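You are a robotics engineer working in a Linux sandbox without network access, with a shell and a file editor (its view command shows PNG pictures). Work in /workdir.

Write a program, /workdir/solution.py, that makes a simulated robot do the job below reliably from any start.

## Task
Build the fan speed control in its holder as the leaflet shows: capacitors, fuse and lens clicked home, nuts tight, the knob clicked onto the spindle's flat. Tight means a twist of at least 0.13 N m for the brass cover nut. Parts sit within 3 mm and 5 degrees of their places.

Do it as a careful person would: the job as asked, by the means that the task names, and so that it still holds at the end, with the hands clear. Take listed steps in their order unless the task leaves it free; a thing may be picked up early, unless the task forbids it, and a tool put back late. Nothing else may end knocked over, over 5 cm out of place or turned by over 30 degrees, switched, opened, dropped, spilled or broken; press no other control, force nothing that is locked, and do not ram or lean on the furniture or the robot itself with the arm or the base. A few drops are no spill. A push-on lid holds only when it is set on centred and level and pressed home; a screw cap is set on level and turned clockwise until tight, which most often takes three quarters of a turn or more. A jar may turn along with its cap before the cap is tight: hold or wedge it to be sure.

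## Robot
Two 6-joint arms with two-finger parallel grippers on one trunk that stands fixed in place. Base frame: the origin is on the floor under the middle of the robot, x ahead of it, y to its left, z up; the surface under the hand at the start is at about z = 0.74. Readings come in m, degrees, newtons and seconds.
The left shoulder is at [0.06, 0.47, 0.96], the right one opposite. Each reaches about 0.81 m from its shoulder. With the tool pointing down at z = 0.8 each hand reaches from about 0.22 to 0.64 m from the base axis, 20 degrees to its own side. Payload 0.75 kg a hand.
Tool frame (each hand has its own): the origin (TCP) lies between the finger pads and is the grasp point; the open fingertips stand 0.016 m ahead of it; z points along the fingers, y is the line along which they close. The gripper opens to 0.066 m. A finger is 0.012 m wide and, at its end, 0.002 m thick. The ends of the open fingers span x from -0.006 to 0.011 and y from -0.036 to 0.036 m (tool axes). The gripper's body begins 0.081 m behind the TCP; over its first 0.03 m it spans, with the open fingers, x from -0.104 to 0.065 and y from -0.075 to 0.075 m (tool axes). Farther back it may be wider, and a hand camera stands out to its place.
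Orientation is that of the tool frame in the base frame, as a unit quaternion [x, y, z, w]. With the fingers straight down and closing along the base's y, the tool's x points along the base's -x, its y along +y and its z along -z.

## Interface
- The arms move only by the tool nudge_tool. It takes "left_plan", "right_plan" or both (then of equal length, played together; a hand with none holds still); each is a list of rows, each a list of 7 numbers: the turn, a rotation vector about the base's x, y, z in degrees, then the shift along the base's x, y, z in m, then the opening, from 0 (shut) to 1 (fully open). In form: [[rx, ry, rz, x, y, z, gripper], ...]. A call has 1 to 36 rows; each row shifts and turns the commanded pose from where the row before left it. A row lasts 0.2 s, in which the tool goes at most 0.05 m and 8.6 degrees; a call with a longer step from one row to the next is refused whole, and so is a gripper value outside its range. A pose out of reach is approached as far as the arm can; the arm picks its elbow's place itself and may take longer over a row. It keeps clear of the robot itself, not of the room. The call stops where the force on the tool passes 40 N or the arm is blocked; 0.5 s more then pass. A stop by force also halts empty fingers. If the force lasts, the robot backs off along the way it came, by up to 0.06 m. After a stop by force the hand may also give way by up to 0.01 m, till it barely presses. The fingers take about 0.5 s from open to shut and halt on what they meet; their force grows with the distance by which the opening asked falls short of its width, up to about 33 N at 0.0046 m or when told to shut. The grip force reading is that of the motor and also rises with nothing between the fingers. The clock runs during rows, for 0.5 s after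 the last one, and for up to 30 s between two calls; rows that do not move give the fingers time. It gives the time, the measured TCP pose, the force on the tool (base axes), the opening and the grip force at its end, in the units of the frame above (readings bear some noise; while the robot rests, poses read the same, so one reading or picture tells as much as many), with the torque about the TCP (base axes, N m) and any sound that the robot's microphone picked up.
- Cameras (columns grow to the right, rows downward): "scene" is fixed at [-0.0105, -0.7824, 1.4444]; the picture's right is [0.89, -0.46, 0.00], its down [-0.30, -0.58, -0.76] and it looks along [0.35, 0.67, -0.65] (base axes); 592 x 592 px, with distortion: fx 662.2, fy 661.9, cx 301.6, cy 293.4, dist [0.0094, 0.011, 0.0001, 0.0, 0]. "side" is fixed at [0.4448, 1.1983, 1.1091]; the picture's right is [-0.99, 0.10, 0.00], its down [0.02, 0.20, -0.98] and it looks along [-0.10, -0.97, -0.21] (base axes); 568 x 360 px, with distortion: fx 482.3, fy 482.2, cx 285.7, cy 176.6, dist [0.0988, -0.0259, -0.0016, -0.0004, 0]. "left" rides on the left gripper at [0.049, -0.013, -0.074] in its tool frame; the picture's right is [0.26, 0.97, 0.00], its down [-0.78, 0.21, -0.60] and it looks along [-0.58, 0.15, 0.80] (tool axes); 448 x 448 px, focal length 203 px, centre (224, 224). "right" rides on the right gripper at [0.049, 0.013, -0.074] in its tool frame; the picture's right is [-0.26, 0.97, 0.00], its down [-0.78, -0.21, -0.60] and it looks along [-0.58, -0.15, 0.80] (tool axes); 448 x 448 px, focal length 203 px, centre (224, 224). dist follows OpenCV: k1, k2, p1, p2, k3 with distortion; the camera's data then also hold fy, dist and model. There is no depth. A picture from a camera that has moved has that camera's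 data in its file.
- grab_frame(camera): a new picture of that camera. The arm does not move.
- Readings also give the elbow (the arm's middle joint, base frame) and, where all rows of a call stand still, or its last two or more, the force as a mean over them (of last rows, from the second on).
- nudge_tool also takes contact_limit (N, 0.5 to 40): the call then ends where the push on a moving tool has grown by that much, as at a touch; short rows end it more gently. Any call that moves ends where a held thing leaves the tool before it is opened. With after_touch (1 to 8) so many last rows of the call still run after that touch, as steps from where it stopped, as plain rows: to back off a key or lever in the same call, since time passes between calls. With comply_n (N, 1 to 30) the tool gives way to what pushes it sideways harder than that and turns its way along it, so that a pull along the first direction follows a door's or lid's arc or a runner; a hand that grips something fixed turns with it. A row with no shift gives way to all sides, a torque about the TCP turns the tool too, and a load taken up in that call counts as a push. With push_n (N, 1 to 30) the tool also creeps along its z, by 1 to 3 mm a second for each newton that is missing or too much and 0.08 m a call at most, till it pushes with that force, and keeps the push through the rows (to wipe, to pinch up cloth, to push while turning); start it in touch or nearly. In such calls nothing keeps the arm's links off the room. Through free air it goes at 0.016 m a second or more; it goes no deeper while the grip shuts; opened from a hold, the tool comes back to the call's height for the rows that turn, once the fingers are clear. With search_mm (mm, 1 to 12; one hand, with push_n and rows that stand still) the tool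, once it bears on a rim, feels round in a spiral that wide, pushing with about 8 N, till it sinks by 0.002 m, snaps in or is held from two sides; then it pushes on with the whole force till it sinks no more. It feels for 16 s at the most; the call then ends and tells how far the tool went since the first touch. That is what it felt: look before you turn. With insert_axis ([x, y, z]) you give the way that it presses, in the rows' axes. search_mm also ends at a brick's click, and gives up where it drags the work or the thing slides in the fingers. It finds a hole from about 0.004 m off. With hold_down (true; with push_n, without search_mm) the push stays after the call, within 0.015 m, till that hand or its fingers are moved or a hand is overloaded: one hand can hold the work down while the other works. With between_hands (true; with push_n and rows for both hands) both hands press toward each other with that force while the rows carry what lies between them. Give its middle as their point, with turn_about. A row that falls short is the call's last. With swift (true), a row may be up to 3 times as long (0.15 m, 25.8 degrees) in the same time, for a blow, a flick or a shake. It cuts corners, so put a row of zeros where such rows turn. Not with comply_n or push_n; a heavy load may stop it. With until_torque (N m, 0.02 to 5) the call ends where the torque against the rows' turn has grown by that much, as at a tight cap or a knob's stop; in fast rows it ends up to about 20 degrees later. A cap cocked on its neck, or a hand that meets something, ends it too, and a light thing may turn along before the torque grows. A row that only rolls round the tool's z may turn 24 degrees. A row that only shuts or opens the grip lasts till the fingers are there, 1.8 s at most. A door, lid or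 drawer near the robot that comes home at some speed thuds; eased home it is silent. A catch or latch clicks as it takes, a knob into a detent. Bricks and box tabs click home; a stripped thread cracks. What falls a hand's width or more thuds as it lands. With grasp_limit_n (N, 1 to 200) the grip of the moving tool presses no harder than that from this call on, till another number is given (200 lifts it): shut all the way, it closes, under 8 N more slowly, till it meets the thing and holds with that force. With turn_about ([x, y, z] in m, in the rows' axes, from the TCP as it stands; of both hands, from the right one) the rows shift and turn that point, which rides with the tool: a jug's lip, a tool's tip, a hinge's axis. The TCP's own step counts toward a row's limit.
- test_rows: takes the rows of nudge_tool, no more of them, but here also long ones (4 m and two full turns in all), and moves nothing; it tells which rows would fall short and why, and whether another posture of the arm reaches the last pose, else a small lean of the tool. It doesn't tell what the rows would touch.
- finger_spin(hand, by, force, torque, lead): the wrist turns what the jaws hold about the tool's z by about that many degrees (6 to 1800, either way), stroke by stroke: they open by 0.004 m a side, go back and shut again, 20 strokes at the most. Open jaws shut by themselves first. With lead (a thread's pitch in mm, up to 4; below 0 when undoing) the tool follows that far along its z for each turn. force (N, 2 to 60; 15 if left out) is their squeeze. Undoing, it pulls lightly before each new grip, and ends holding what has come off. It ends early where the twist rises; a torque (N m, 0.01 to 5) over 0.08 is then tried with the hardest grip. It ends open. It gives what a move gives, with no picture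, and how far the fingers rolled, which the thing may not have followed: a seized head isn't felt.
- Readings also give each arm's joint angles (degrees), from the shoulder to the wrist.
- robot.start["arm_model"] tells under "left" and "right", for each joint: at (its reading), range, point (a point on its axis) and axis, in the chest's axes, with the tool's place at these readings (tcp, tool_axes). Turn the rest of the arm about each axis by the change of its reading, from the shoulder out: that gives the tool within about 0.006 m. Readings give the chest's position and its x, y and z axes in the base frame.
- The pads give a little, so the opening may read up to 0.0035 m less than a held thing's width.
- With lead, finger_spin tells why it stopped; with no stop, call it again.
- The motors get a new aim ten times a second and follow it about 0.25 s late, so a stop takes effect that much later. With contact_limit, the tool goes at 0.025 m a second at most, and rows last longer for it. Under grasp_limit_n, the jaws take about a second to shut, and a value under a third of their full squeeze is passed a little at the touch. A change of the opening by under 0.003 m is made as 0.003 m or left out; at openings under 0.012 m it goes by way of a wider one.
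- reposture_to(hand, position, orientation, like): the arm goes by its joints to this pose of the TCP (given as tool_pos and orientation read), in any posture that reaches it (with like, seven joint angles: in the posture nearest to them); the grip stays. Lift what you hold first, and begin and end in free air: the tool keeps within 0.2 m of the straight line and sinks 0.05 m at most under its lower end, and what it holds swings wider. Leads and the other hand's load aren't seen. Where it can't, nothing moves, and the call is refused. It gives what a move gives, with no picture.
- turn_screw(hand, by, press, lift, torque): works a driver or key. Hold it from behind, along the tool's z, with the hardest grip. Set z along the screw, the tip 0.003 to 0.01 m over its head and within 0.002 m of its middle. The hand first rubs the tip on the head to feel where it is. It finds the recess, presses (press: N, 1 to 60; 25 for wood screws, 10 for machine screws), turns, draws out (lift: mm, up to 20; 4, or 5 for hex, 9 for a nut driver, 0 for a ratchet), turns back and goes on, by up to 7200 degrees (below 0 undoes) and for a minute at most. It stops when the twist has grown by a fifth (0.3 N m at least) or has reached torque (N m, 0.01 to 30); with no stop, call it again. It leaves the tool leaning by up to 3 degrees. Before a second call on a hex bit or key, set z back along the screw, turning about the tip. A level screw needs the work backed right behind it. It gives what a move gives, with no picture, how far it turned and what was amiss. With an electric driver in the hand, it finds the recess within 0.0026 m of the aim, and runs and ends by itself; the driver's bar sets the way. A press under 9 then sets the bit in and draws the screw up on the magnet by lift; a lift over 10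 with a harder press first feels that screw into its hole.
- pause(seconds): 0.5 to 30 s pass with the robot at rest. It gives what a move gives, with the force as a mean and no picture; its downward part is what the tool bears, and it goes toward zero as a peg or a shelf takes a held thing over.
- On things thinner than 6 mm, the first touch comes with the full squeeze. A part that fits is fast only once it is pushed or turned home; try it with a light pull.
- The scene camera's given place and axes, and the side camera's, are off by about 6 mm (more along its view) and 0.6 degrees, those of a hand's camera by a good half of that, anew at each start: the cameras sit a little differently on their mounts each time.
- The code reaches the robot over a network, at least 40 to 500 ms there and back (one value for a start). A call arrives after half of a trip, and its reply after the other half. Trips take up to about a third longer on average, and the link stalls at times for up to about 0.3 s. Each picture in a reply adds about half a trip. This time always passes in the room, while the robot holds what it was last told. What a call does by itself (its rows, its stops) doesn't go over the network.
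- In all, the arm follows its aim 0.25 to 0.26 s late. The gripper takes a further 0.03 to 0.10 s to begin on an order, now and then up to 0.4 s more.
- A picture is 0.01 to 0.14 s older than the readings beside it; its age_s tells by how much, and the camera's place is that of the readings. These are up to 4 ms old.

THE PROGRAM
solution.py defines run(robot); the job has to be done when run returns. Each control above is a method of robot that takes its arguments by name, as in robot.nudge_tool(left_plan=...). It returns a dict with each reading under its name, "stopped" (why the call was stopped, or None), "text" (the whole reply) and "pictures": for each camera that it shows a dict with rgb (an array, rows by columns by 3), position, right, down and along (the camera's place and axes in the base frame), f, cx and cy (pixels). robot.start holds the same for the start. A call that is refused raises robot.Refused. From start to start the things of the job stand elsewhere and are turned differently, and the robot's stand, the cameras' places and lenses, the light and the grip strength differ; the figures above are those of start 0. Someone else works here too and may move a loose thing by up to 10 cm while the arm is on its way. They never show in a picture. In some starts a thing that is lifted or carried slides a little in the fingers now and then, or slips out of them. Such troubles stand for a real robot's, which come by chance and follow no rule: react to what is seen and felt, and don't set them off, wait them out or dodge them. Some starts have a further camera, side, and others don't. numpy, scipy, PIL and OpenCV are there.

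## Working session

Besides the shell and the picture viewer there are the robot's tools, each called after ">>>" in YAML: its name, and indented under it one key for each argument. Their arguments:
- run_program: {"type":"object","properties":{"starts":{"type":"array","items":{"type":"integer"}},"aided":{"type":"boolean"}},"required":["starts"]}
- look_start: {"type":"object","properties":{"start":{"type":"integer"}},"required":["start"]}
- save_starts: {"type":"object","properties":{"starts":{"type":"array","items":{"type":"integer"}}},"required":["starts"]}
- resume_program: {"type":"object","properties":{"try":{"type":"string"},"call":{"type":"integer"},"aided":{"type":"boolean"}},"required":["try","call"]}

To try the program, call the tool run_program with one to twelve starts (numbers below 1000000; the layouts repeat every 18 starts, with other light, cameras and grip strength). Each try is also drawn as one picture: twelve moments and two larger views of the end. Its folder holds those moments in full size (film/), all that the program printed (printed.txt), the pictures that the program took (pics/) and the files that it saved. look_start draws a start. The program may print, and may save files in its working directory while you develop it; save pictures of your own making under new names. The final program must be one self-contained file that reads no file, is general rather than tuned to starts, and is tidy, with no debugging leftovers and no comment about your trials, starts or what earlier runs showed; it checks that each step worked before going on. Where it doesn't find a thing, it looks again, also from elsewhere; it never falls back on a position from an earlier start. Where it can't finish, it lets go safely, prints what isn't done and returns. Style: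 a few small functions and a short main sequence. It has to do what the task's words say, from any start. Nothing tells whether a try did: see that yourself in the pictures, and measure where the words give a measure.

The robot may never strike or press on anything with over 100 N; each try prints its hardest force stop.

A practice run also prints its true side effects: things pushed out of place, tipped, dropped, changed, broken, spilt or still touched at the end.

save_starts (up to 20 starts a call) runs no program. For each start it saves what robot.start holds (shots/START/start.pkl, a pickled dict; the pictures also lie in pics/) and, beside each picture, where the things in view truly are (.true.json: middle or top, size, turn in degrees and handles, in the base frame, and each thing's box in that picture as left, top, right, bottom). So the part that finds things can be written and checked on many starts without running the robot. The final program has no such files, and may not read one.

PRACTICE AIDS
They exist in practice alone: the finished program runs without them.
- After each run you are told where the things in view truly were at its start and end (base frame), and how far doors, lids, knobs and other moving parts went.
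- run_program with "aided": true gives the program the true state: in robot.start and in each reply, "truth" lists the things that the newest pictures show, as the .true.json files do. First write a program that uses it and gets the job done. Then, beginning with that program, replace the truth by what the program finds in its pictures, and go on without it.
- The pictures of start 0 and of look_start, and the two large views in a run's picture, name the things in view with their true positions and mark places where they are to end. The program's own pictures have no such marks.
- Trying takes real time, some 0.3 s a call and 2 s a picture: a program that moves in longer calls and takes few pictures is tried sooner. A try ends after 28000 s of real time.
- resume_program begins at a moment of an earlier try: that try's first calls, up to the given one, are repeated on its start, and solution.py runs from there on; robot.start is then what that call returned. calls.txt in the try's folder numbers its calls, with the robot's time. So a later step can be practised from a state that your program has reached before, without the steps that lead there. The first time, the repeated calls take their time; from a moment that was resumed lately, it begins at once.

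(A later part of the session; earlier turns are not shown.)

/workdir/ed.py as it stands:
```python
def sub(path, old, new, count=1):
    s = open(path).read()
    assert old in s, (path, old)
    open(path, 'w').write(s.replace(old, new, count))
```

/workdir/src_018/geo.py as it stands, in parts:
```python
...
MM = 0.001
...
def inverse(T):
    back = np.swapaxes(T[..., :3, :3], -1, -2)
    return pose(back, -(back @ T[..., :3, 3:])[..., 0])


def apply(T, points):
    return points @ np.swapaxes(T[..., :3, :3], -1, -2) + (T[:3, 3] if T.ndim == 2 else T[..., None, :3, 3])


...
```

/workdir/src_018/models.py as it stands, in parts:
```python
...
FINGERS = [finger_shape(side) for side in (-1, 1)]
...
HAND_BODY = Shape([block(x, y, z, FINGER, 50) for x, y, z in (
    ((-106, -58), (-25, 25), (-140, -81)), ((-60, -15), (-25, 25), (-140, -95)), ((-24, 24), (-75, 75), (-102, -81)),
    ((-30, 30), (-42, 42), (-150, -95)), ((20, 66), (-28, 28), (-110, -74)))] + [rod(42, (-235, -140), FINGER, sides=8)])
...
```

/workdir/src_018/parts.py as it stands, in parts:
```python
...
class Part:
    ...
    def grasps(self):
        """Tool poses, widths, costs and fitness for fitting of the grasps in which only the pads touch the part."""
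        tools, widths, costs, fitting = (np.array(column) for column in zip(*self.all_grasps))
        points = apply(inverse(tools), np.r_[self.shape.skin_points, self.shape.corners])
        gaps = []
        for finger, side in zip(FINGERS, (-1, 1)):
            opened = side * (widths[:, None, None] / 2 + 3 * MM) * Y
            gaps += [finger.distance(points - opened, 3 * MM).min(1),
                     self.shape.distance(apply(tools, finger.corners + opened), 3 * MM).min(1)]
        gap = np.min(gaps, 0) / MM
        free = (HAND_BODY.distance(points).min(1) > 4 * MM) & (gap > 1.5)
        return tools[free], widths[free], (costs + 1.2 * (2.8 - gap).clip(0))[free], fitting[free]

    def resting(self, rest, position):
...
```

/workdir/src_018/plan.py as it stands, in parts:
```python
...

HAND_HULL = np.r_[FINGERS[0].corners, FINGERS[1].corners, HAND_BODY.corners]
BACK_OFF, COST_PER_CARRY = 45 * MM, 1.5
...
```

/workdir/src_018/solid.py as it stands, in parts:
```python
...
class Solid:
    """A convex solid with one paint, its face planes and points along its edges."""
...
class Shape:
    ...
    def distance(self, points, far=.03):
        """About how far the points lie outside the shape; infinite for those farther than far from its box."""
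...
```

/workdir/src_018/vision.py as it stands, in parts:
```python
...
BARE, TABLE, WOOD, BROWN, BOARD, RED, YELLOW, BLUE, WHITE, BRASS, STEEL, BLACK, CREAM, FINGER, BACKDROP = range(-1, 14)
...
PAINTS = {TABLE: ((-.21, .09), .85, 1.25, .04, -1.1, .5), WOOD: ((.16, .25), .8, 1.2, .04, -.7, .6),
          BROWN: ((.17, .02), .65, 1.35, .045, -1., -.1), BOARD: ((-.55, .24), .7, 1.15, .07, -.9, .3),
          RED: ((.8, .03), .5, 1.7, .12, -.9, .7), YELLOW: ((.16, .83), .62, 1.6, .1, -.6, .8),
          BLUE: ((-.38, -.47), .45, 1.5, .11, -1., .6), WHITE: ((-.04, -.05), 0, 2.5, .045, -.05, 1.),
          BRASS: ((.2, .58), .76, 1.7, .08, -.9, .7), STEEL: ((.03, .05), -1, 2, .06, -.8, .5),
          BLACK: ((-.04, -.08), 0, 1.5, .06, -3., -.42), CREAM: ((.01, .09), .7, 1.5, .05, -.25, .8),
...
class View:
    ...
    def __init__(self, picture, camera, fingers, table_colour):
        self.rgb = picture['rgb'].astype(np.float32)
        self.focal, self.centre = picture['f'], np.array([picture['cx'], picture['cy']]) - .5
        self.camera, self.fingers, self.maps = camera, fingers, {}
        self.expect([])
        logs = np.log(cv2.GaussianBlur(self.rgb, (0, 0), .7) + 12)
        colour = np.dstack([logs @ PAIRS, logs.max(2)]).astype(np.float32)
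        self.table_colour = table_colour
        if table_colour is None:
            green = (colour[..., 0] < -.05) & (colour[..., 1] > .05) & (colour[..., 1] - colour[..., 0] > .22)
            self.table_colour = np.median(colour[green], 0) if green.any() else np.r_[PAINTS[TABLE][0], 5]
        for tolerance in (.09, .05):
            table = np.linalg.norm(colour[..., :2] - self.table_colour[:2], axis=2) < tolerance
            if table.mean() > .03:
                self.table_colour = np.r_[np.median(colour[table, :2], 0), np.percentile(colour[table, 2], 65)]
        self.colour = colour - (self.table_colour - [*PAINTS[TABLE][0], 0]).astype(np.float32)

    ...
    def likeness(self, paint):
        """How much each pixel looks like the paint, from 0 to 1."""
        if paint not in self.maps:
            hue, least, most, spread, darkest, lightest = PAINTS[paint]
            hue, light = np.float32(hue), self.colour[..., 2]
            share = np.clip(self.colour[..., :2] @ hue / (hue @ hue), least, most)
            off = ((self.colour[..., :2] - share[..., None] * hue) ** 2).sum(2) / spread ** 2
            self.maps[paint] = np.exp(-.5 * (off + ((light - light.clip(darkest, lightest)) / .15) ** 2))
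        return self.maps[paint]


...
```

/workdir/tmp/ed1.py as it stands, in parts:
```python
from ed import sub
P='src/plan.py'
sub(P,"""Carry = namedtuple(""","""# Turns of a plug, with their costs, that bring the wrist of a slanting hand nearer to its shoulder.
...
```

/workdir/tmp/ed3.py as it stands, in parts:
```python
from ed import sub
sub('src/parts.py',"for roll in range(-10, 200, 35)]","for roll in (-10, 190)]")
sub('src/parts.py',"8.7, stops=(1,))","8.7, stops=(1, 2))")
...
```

```bash
cd /workdir && cat src/main.py dev.py ed.py py
```

```text
# ---------------------------------------------------------------- the job

def deliver(room, part, carry):
    """Seat the held part, let go of it and make sure that it sits right."""
    try:
        seat(room, carry.arm, part, inverse(room.pose_of('base')) @ carry.target)
    except Setback:
        if not (part.clicks and carry.arm.clicked):
            raise
    if part.clicks:
        room.fitted.add(part.name)
    let_go(room, carry.arm, part)
    if not part.clicks:
        see_placed(room, carry.arm, part)
        if not in_place(room, part):
            raise Setback(f'the {part.name} does not sit right')


def carry_on(room, part):
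    """Take the part one carry nearer its place; True once it sits there."""
    locate(room, part)
    if not part.clicks and in_place(room, part):
        return True
    carry = None if lying_on(room, part) else next_carry(room, part, room.pose_of('base') @ part.place)
    if carry is None:
        make_room(room, part)
        return False
    report('carry', part.name, carry.arm.side, carry.width * 1e3, describe(carry.pick), describe(carry.target @ carry.grasp), carry.last)
    tool = approach(room, part, carry)
    with room.trying(part, carry.grasp):
        pick(room, part, carry, tool)
        if carry.last:
            deliver(room, part, carry)
        else:
            put(room, carry.arm, part, carry.target)
    return carry.last


def install(room, part):
    """One go at fitting the part; True once it is fitted."""
    if part.name not in room.fitted and not carry_on(room, part):
        return False
    if part in NUTS:
        checkpoint(room, 'on', part.name)
        tighten(room, part)
    room.fitted.add(part.name)
    room.things[part.name] = (part.shape, room.pose_of('base') @ part.place)
    return True


def keep_at(room, step, *what):
    """Repeat the step till it is through; after a setback free the hands and begin anew."""
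    for _ in range(12):
        try:
            for arm in room.arms:
                free_hand(room, arm)
            if step(room, *what):
                return True
        except Setback as setback:
            print(f'Setback: {setback}.')
            report('SETBACK', str(setback))
            checkpoint(room, 'setback')
    return False


def withdraw(room):
    for arm in room.arms:
        free_hand(room, arm)
        room.park(arm)
    return True


def run(robot):
    room = Room(robot)
    if keep_at(room, get_to_know):
        checkpoint(room, 'known')
        for part in PARTS:
            if not keep_at(room, install, part):
                break
            checkpoint(room, 'done', part.name)
    keep_at(room, withdraw)
    missing = [part.name for part in PARTS if part.name not in room.fitted]
    print(f'Not fitted: {", ".join(missing)}.' if missing else 'The fan speed control is built.')


import pickle, time, traceback, re, os
np.set_printoptions(suppress=True, linewidth=200, precision=2)
LOG = []
QUIET = {'sight', 'survey', 'close', 'mount'}
NV = [0]
def _vd(view):
    if not hasattr(view, 'file'):
        NV[0] += 1; view.file = os.path.abspath('v%d.png' % NV[0]); cv2.imwrite(view.file, view.picture['rgb'], [cv2.IMWRITE_PNG_COMPRESSION, 1])
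    return dict(pic={k: v for k, v in view.picture.items() if k != 'rgb'}, file=view.file, camera=view.camera, colour=view.table_colour, hand=view.hand, truth=view.truth)
class Abort(Exception): pass
COUNT = {}
def report(*words, view=None, views=None, part=None, **data):
    if words[0] not in QUIET: print('%5.0f' % CLOCK[0], *[round(float(w), 2) if isinstance(w, (float, np.floating)) else w for w in words], flush=True)
    if words[0] in ('SETBACK', 'carry', 'aside'):
        key = (words[0], len(ROOM[0].fitted)); COUNT[key] = COUNT.get(key, 0) + 1
        if COUNT[key] > (7 if words[0] == 'carry' else 3) or CLOCK[0] > 4300: raise Abort(key)
    if view is not None or data or views or words[0] == 'SETBACK':
        entry = dict(kind='report', new=1, tag=words[0], words=words, t=CLOCK[0], **data)
        if view is not None: entry.update(_vd(view))
        if views: entry.update(views=[_vd(v) for v in views])
        if ROOM: entry.update(things={n: T for n, (s, T) in ROOM[0].things.items()})
        if part: entry.update(part=part.name)
        LOG.append(entry)
CLOCK, TRUTH, ROOM, REPLY = [0.], [None], [], [None]
MOUNT0 = {}
_View_init, _look, _read, _Arm_init, _Room_init = View.__init__, Arm.look, Arm.read, Arm.__init__, Room.__init__
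def _vi(self, picture, *a):
    _View_init(self, picture, *a); self.picture = picture
View.__init__ = _vi
def _ri(self, robot):
    _Room_init(self, robot); ROOM[:] = [self]
Room.__init__ = _ri
_KEYS = set()
class _Spy:
    def __init__(s, robot): s._r = robot
    def __getattr__(s, n):
        f = getattr(s._r, n)
        if not callable(f) or isinstance(f, type): return f
        def g(**k):
            r = f(**k); NCALL[0] += 1; CLOCK[0] = r.get('clock', CLOCK[0]) or CLOCK[0]; TRUTH[0] = r.get('truth') or TRUTH[0]; REPLY[0] = r
            for key in set(r) - _KEYS:
                if len(_KEYS) > 15 and not re.search('mean force|joints allow|taken|heard', key): print('   new key', key, str(r[key])[:200] if key not in ('truth', 'pictures') else '')
            _KEYS.update(r)
            heard = [l for l in r['text'].split('\n') if re.search('sound|heard|click|thud|crack', l.lower())]
            if heard: print('%5.0f' % CLOCK[0], 'SOUND', heard)
            if r.get('stopped'): print('%5.0f' % CLOCK[0], 'STOPPED', r['stopped'])
            return r
        return g
def _ai(self, robot, side):
    _Arm_init(self, _Spy(robot), side); MOUNT0[side] = self.mount; TRUTH[0] = robot.start.get('truth')
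Arm.__init__ = _ai
def _lk(self):
    v = _look(self); v.hand = dict(side=self.side, tool=self.tool, width=self.width, q=self.q); v.truth = TRUTH[0]; return v
Arm.look = _lk
def _rd(self, reply):
    _read(self, reply)
    if hasattr(self, 'mount'): LOG.append(dict(kind='move', h=self.side, q=self.q, aim=self.aim, T=self.tool, F=self.force, M=self.torque, w=self.width, t=CLOCK[0]))
Arm.read = _rd
_command = Arm.command
def _cm(self, aims, **o):
    _command(self, aims, **o); LOG[-1].update(aim=self.aim, sent=True, load=self.load is not None)
Arm.command = _cm
def dump(): pickle.dump(LOG, open('log.pkl', 'wb'))
def truth(name, tr=None):
    tr = tr or TRUTH[0] or []; tr = tr['things'] if isinstance(tr, dict) else tr
    return [t for t in tr if name in t['name']]
def describe(T):
    z = T[:3, 2]; return 'h%.0f t%.0f %s' % (np.degrees(np.arctan2(z[1], z[0])), np.degrees(np.arccos(-z[2])), 'top' if T[2, 0] > 0 else 'low')
def mmdeg(step): return step * np.repeat([1e3, 57.3], 3)

NCALL = [0]
def checkpoint(room, *tag):
    shapes = {n: s.corners for n, (s, T) in room.things.items() if n == 'table'}
    arms = [{k: v for k, v in vars(a).items() if k not in ('robot', 'load')} for a in room.arms]
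    loads = [a.load and ([p.name for p in PARTS if p.shape is a.load[0]][0], a.load[1]) for a in room.arms]
    extra = {k: v for k, v in vars(room).items() if k not in ('arms', 'things')}
    pickle.dump(dict(n=NCALL[0], clock=CLOCK[0], poses={n: T for n, (s, T) in room.things.items()}, shapes=shapes, arms=arms, loads=loads, extra=extra, tag=tag), open(f'ck{NCALL[0]}.pkl', 'wb'))
    print('%5.0f' % CLOCK[0], 'CK', NCALL[0], *tag, flush=True)
def restore(robot, path):
    d = pickle.load(open(path, 'rb')); room = Room.__new__(Room); ROOM[:] = [room]
    shapes = dict(base=FIXTURE, tray=TRAY, leaflet=LEAFLET, wall=WALL, stand=STAND, table=Shape([Solid(d['shapes']['table'] / MM, TABLE, 999)]), **{p.name: p.shape for p in PARTS})
    room.things = {n: (shapes[n], T) for n, T in d['poses'].items()}; room.screwed = set(); room.failed_grasps = {p.name: [] for p in PARTS}; vars(room).update(d['extra']); room.arms = []
    for state, load in zip(d['arms'], d['loads']):
        a = Arm.__new__(Arm); vars(a).update(state); a.robot = _Spy(robot); a.load = load and (shapes[load[0]], load[1]); room.arms.append(a)
    NCALL[0], CLOCK[0] = d['n'], d['clock']
    return room, d['tag']
def resumed(robot):
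    """The checkpoint that fits the clock of a resumed try."""
    import glob
    clock = robot.start.get('clock') or 0
    if clock < 1: return None
    for path in sorted(glob.glob('/workdir/runs/*/ck*.pkl'), reverse=True):
        d = pickle.load(open(path, 'rb'))
        if abs(d['clock'] - clock) < .06:
            print('resumed', path); return restore(robot, path)
    raise SystemExit('no checkpoint at %s' % clock)
TN={'blue capacitor':'blue film','yellow capacitor':'yellow film','red capacitor':'red film','contact disc':'disc','cover':'cream','near nut':'nut','far nut':'nut'}
def truth_of(part, T):
    t = min(truth(TN.get(part.name, part.name)), key=lambda t: np.linalg.norm(t['centre'] - T[:3, 3]), default=None)
    return t and (t['centre'], t['yaw'], t['tilt'])
_run, _Room = run, Room
def run(robot):
    global Room, get_to_know
    t0 = time.time(); got = resumed(robot)
    if got: Room, get_to_know = (lambda robot: got[0]), (lambda room: True)
    try: _run(robot)
    except Abort as a: print('ABORT', a)
    except Exception: traceback.print_exc(file=__import__('sys').stdout)
    finally:
        dump(); print('real', time.time() - t0, 'cpu', time.process_time())
    print(' ' * 2500)
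def sub(path, old, new, count=1):
    s = open(path).read()
    assert old in s, (path, old)
    open(path, 'w').write(s.replace(old, new, count))
#!/bin/bash
cd /workdir
OMP_NUM_THREADS=1 OPENBLAS_NUM_THREADS=1 PYTHONPATH=/workdir:$PYTHONPATH python "$@"
```

```bash
cd /workdir && cat ov.py tmp/off.py tl.py; cat tmp/t3.py; ls runs/018_start1 | head -20; du -sh runs; df -h /workdir | tail -1
```

```text
import pickle, numpy as np, sys, cv2
exec(open('/workdir/solution.py').read().split('import pickle, time')[0])
from tl import grid, gam, up
BY={p.name:p for p in PARTS}
def mkview(v):
    h=v['hand']; return View(dict(v['pic'],rgb=cv2.imread(v['file'])) if 'file' in v else v['pic'], v['camera'], fingers_at(h['tool'], h['width'], FINGER_MASKS), v['colour'])
def overlay(v, items, half=70, scale=3, centre=None, g=.75):
    view=mkview(v) if isinstance(v,dict) else v
    c=view.project(apply(items[0][1], items[0][0].middle) if centre is None else centre)
    x0,y0=np.clip(np.int32(c-half),0,448-2*half)
    im=up(gam(np.uint8(view.rgb),g)[y0:y0+2*half,x0:x0+2*half],scale).copy()
    for (shape,T),col in zip(items,((0,255,255),(255,0,255),(0,255,0),(255,128,0))):
        for p in seen_edges(view,shape,T)[1]:
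            cv2.circle(im,tuple(np.int32(((p-[x0,y0]+.5)*scale-.5)*16)),14,col,-1,cv2.LINE_AA,4)
    return im
def label(im,t): cv2.putText(im,t,(4,14),0,.45,(255,255,255),1,cv2.LINE_AA); return im
def reports(run,*tags): return [e for e in pickle.load(open(f'/workdir/runs/{run}/log.pkl','rb')) if e['kind']=='report' and (not tags or e['tag'] in tags)]
import sys, types
src=open('/workdir/solution.py').read()
exec(src)
from tl import grid, gam, up
BY={p.name:p for p in PARTS}
def ck(run,n):
    return restore(types.SimpleNamespace(start={}), f'/workdir/runs/{run}/ck{n}.pkl')[0]
def topview(room, fn='/workdir/tmp/a.png', extra=(), c=(.5,0), half=.3, px=900):
    g=np.linspace(half,-half,px); P=np.dstack([*np.meshgrid(g+c[0],g+c[1],indexing='ij'),np.full((px,px),.74)]).reshape(-1,3)
    eye=np.r_[c,30.]
    d,p=cast([t for n,t in room.things.items() if n not in ('wall',)]+list(extra),eye,unit(P-eye))
    pal=np.array([(90,130,90),(200,160,100),(90,60,50),(30,120,60),(220,30,30),(230,200,30),(30,60,220),(250,250,250),(190,150,50),(150,150,160),(20,20,20),(240,230,190),(70,70,70),(200,200,200),(0,0,0)],np.uint8)
    cv2.imwrite(fn,pal[p].reshape(px,px,3)[...,::-1])
import pickle,cv2,numpy as np,glob
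np.set_printoptions(suppress=True,linewidth=200,precision=4)
def load(run): return pickle.load(open(glob.glob(f'/workdir/runs/{run}*/log.pkl')[0],'rb'))
def pics(run,tag=None): return [e for e in load(run) if e['kind']=='pic' and (tag is None or e['tag']==tag)]
def grid(ims,n,fn='/workdir/tmp/a.png'):
    h=max(i.shape[0] for i in ims); w=max(i.shape[1] for i in ims)
    ims=[np.pad(i,((0,h-i.shape[0]),(0,w-i.shape[1]),(0,0))) for i in ims]
    while len(ims)%n: ims.append(np.zeros_like(ims[0]))
    cv2.imwrite(fn,np.vstack([np.hstack(ims[k:k+n]) for k in range(0,len(ims),n)])[...,::-1])
def up(im,s): return cv2.resize(im,None,fx=s,fy=s,interpolation=cv2.INTER_CUBIC)
def gam(im,g=0.7): return (255*(im/255.)**g).astype(np.uint8)
exec(open('tmp/off.py').read())
import glob, time, json
def report(*a, **k): pass
KEY={'blue capacitor':'blue film','yellow capacitor':'yellow film','red capacitor':'red film','fuse':'fuse','contact disc':'disc','spindle':'spindle','spring':'spring','cover':'cream','near nut':'nut','far nut':'nut','lens':'lens','knob':'knob'}
class Fake:
    def __init__(s,k): s.start=pickle.load(open(f'/workdir/shots/{k}/start.pkl','rb'))
def layout(k,rng):
    room=Room(Fake(k)); tr=json.load(open(f'/workdir/shots/{k%18}/pics/000_scene.true.json'))['things']
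    get=lambda n:[t for t in tr if n in t['name']]
    b=get('control base')[0]['centre']; room.things['base']=(FIXTURE,shift([*b[:2],BASE_Z]))
    l=get('leaflet')
    if l: l=l[0]['centre']; room.things['leaflet']=(LEAFLET,shift([l[0]-.062,l[1],.74]))
    room.things['wall']=(WALL,shift([b[0]+.09,0,.74]))
    t=get('board')[0]; room.things['tray']=(TRAY,shift([*t['centre'][:2],TRAY_Z])@turn(Z,t['yaw']+90))
    g=CHART; room.inland=np.minimum(g[...,0]-b[0]+.17,np.minimum(g[...,1]-b[1]+.55,.55-g[...,1]))
    for p in PARTS:
        ts=get(KEY[p.name])
        if len(ts)<=(p.name=='far nut'): continue
        t=ts[p.name=='far nut']
        z=.752 if t['foot_top_z'][0]>.749 else .74
        rest=p.rests[0] if (t['tilt']>60)==(p.rests[0][2,2]<.5) or len(p.rests)==1 else p.rests[1]
        yaw=t['yaw']+90+180*rng.integers(2) if p.name=='cover' else rng.uniform(0,360)
        c=np.r_[t['centre'][:2],z]
        for n in range(300):
            T=p.resting(turn(Z,yaw)@rest,c+np.r_[rng.normal(size=2)*n*1e-4,0])
            if min(sh.distance(apply(inverse(U)@T,p.shape.skin_points)).min() for sh,U in room.things.values())>-2e-4: break
        room.things[p.name]=(p.shape,T)
    return room
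def go(room, arm, T):
    q=arm.joints(T); ok=room.route(arm,q) is not None; arm.q=q; return '' if ok else ' NOROUTE'
def simulate(room):
    B=room.pose_of('base'); print(B[:2,3])
    for a in room.arms: a.q=a.joints(hand_pose([.26,.42*a.sign,1.02],-15*a.sign))
    for p in PARTS:
        if p.name in room.things:
            t=time.time(); out=[]
            for n in range(5):
                riders=lying_on(room,p); q=p
                c=None if riders else next_carry(room,p,B@p.place)
                if c is None:
                    for q in riders or [p,*loose_beside(room,p,.025)]:
                        c=any_carry(room,q)
                        if c: break
                    else: out.append('FAIL'); break
                    out.append('ASIDE '+q.name)
                a=c.arm; a.opening=max(c.opening,.045); r=go(room,a,c.pick@shift(-BACK_OFF*Z))
                a.q=a.joints(shift(lift_for(q)*Z)@c.pick); a.load=(q.shape,inverse(c.grasp)); a.width=c.width; del room.things[q.name]
                try: target=c.target if c.target is not None else free_stop(room,a,q)
                except Setback: out.append('NOSTOP'); a.load=None; break
                r+=go(room,a,shift((q.entry+.0245 if c.last else .025)*Z)@target@c.grasp)
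                if c.last and n<1 and '-s' in sys.argv:
                    try: free_stop(room,a,q)
                    except Setback: r+=' nostop'
                a.load=None; a.q=a.joints(target@c.grasp@shift(-BACK_OFF*Z))
                out.append(f'{c.arm.side[0]} w{c.width*1e3:.0f}+{(c.opening-c.width)*1e3:.0f} [{describe(c.pick)}]>[{describe(target@c.grasp)}]'+(' q2=%.0f'%c.arm.joints(target@c.grasp)[2] if c.last else '')+r)
                room.things[q.name]=(q.shape,target)
                if c.last: break
            else: out.append('FAIL')
            room.things[p.name]=(p.shape,B@p.place)
            if p in NUTS:
                try: a,tools=sweep_for(room,p); out.append('sweep %s %d %s'%(a.side[0],len(tools)*5,describe(tools[0])))
                except Setback: out.append('FAIL sweep')
            print(p.name[:8].ljust(8),'%.1fs'%(time.time()-t),' | '.join(out),flush=True)
        room.things[p.name]=(p.shape,B@p.place); room.fitted.add(p.name)
for arg in sys.argv[1:]:
    if arg[0]=='-': continue
    print('==',arg,end=' ')
    if '_' in arg:
        n=[l.split()[2] for l in open(f'runs/{arg}/printed.txt') if 'CK' in l and 'known' in l][0]
        simulate(ck(arg,n))
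    else: simulate(layout(int(arg),np.random.default_rng(int(arg))))
pics
printed.txt
solution.py
4.0G	runs
/dev/vda        252G  5.7G   76G   7% /
```

```bash
cd /workdir && cat > tmp/p.py <<'E'
from ed import sub
sub('src/vision.py', "        self.colour = colour - (self.table_colour - [*PAINTS[TABLE][0], 0]).astype(np.float32)", "        self.colour = np.float16(colour - self.table_colour + [*PAINTS[TABLE][0], 0])")
sub('src/vision.py', """            hue, light = np.float32(hue), self.colour[..., 2]
            share = np.clip(self.colour[..., :2] @ hue / (hue @ hue), least, most)
            off = ((self.colour[..., :2] - share[..., None] * hue) ** 2).sum(2) / spread ** 2
            self.maps[paint] = np.exp(-.5 * (off + ((light - light.clip(darkest, lightest)) / .15) ** 2))
        return self.maps[paint]""", """            red, green, light = cv2.split(np.float32(self.colour))
            share = np.clip((red * hue[0] + green * hue[1]) / (hue[0] ** 2 + hue[1] ** 2), least, most)
            off = ((red - share * hue[0]) ** 2 + (green - share * hue[1]) ** 2) / spread ** 2
            self.maps[paint] = np.uint8(255 * np.exp(-.5 * (off + ((light - light.clip(darkest, lightest)) / .15) ** 2)) + .5)
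        return self.maps[paint] * np.float32(1 / 255)""")
sub('src/parts.py', """        points = apply(inverse(tools), np.r_[self.shape.skin_points, self.shape.corners])
        gaps = []
        for finger, side in zip(FINGERS, (-1, 1)):
            opened = side * (widths[:, None, None] / 2 + 3 * MM) * Y
            gaps += [finger.distance(points - opened, 3 * MM).min(1),
                     self.shape.distance(apply(tools, finger.corners + opened), 3 * MM).min(1)]
        gap = np.min(gaps, 0) / MM
        free = (HAND_BODY.distance(points).min(1) > 4 * MM) & (gap > 1.5)
        return tools[free], widths[free], (costs + 1.2 * (2.8 - gap).clip(0))[free], fitting[free]
""", """        gap = np.concatenate([self.hand_gaps(tools[k:k + 96], widths[k:k + 96]) for k in range(0, len(tools), 96)]) / MM
        free = gap > 1.5
        return tools[free], widths[free], (costs + 1.2 * (2.8 - gap).clip(0))[free], fitting[free]

    def hand_gaps(self, tools, widths):
        \"\"\"How near the hand comes to the part in each grasp, with its fingers opened a little.\"\"\"
        points = apply(inverse(tools), np.r_[self.shape.skin_points, self.shape.corners])
        gaps = [HAND_BODY.distance(points).min(1) - 2.5 * MM]
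        for finger, side in zip(FINGERS, (-1, 1)):
            opened = side * (widths[:, None, None] / 2 + 3 * MM) * Y
            gaps += [finger.distance(points - opened, 3 * MM).min(1),
                     self.shape.distance(apply(tools, finger.corners + opened), 3 * MM).min(1)]
        return np.min(gaps, 0)
""")
E
./py tmp/p.py && ./mk dev.py && sed -i "s/^del L$/del L; import gc; gc.collect()/" tmp/mem.py && ./py tmp/mem.py
```

```text
2041 solution.py
start now 10 peak 10 cpu 0
import now 116 peak 118 cpu 5
log now 137 peak 277 cpu 5
views 16 now 183 peak 277 cpu 6
furniture now 223 peak 277 cpu 12
cover now 238 peak 277 cpu 20
contact disc now 251 peak 277 cpu 26
knob now 251 peak 277 cpu 32
blue capacitor now 271 peak 277 cpu 41
yellow capacitor now 271 peak 277 cpu 47
red capacitor now 270 peak 277 cpu 56
fuse now 268 peak 277 cpu 61
near nut now 271 peak 278 cpu 75
far nut now 270 peak 278 cpu 85
spindle now 270 peak 278 cpu 91
lens now 269 peak 283 cpu 99
spring now 271 peak 285 cpu 110
{0: dtype('uint8'), 13: dtype('uint8'), 1: dtype('uint8'), 11: dtype('uint8'), 7: dtype('uint8'), 10: dtype('uint8'), 6: dtype('uint8'), np.int64(2): dtype('uint8'), np.int64(3): dtype('uint8'), np.int64(4): dtype('uint8'), np.int64(5): dtype('uint8'), np.int64(8): dtype('uint8'), np.int64(9): dtype('uint8'), np.int64(12): dtype('uint8')}
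freed now 271 peak 285 cpu 110
plan blue capacitor now 251 peak 369 cpu 120
plan yellow capacitor now 251 peak 369 cpu 131
plan red capacitor now 251 peak 369 cpu 131
plan fuse now 251 peak 369 cpu 133
plan contact disc now 251 peak 369 cpu 151
plan spindle now 251 peak 369 cpu 151
plan spring now 251 peak 369 cpu 157
plan cover now 251 peak 369 cpu 160
plan near nut now 251 peak 369 cpu 160
plan far nut now 251 peak 369 cpu 161
plan lens now 251 peak 369 cpu 161
plan knob now 251 peak 369 cpu 162
```

```bash
cd /workdir && cat > tmp/p.py <<'E'
from ed import sub
sub('src/plan.py', "HAND_HULL = np.r_[FINGERS[0].corners, FINGERS[1].corners, HAND_BODY.corners]", "HAND_HULL = Solid(np.r_[FINGERS[0].corners, FINGERS[1].corners, HAND_BODY.corners] / MM, FINGER, 999).corners")
E
./py tmp/p.py && ./mk dev.py && sed -i "s/^views=\[mkview.*/room.things=keep; print(len(HAND_HULL))/; /^map_furniture/d; /^for part in sorted/d; /find_among/d; /views\[0\]/d; /^del views/d; s/^L=pickle.*/L=[]/" tmp/mem.py && ./py tmp/mem.py
```

```text
2041 solution.py
start now 10 peak 10 cpu 0
import now 116 peak 118 cpu 4
log now 116 peak 118 cpu 4
28
plan blue capacitor now 146 peak 274 cpu 15
plan yellow capacitor now 164 peak 274 cpu 24
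plan red capacitor now 164 peak 274 cpu 25
plan fuse now 165 peak 274 cpu 27
plan contact disc now 155 peak 274 cpu 44
plan spindle now 155 peak 274 cpu 44
plan spring now 155 peak 274 cpu 49
plan cover now 168 peak 274 cpu 51
plan near nut now 168 peak 274 cpu 52
plan far nut now 168 peak 274 cpu 52
plan lens now 168 peak 274 cpu 53
plan knob now 168 peak 274 cpu 53
```

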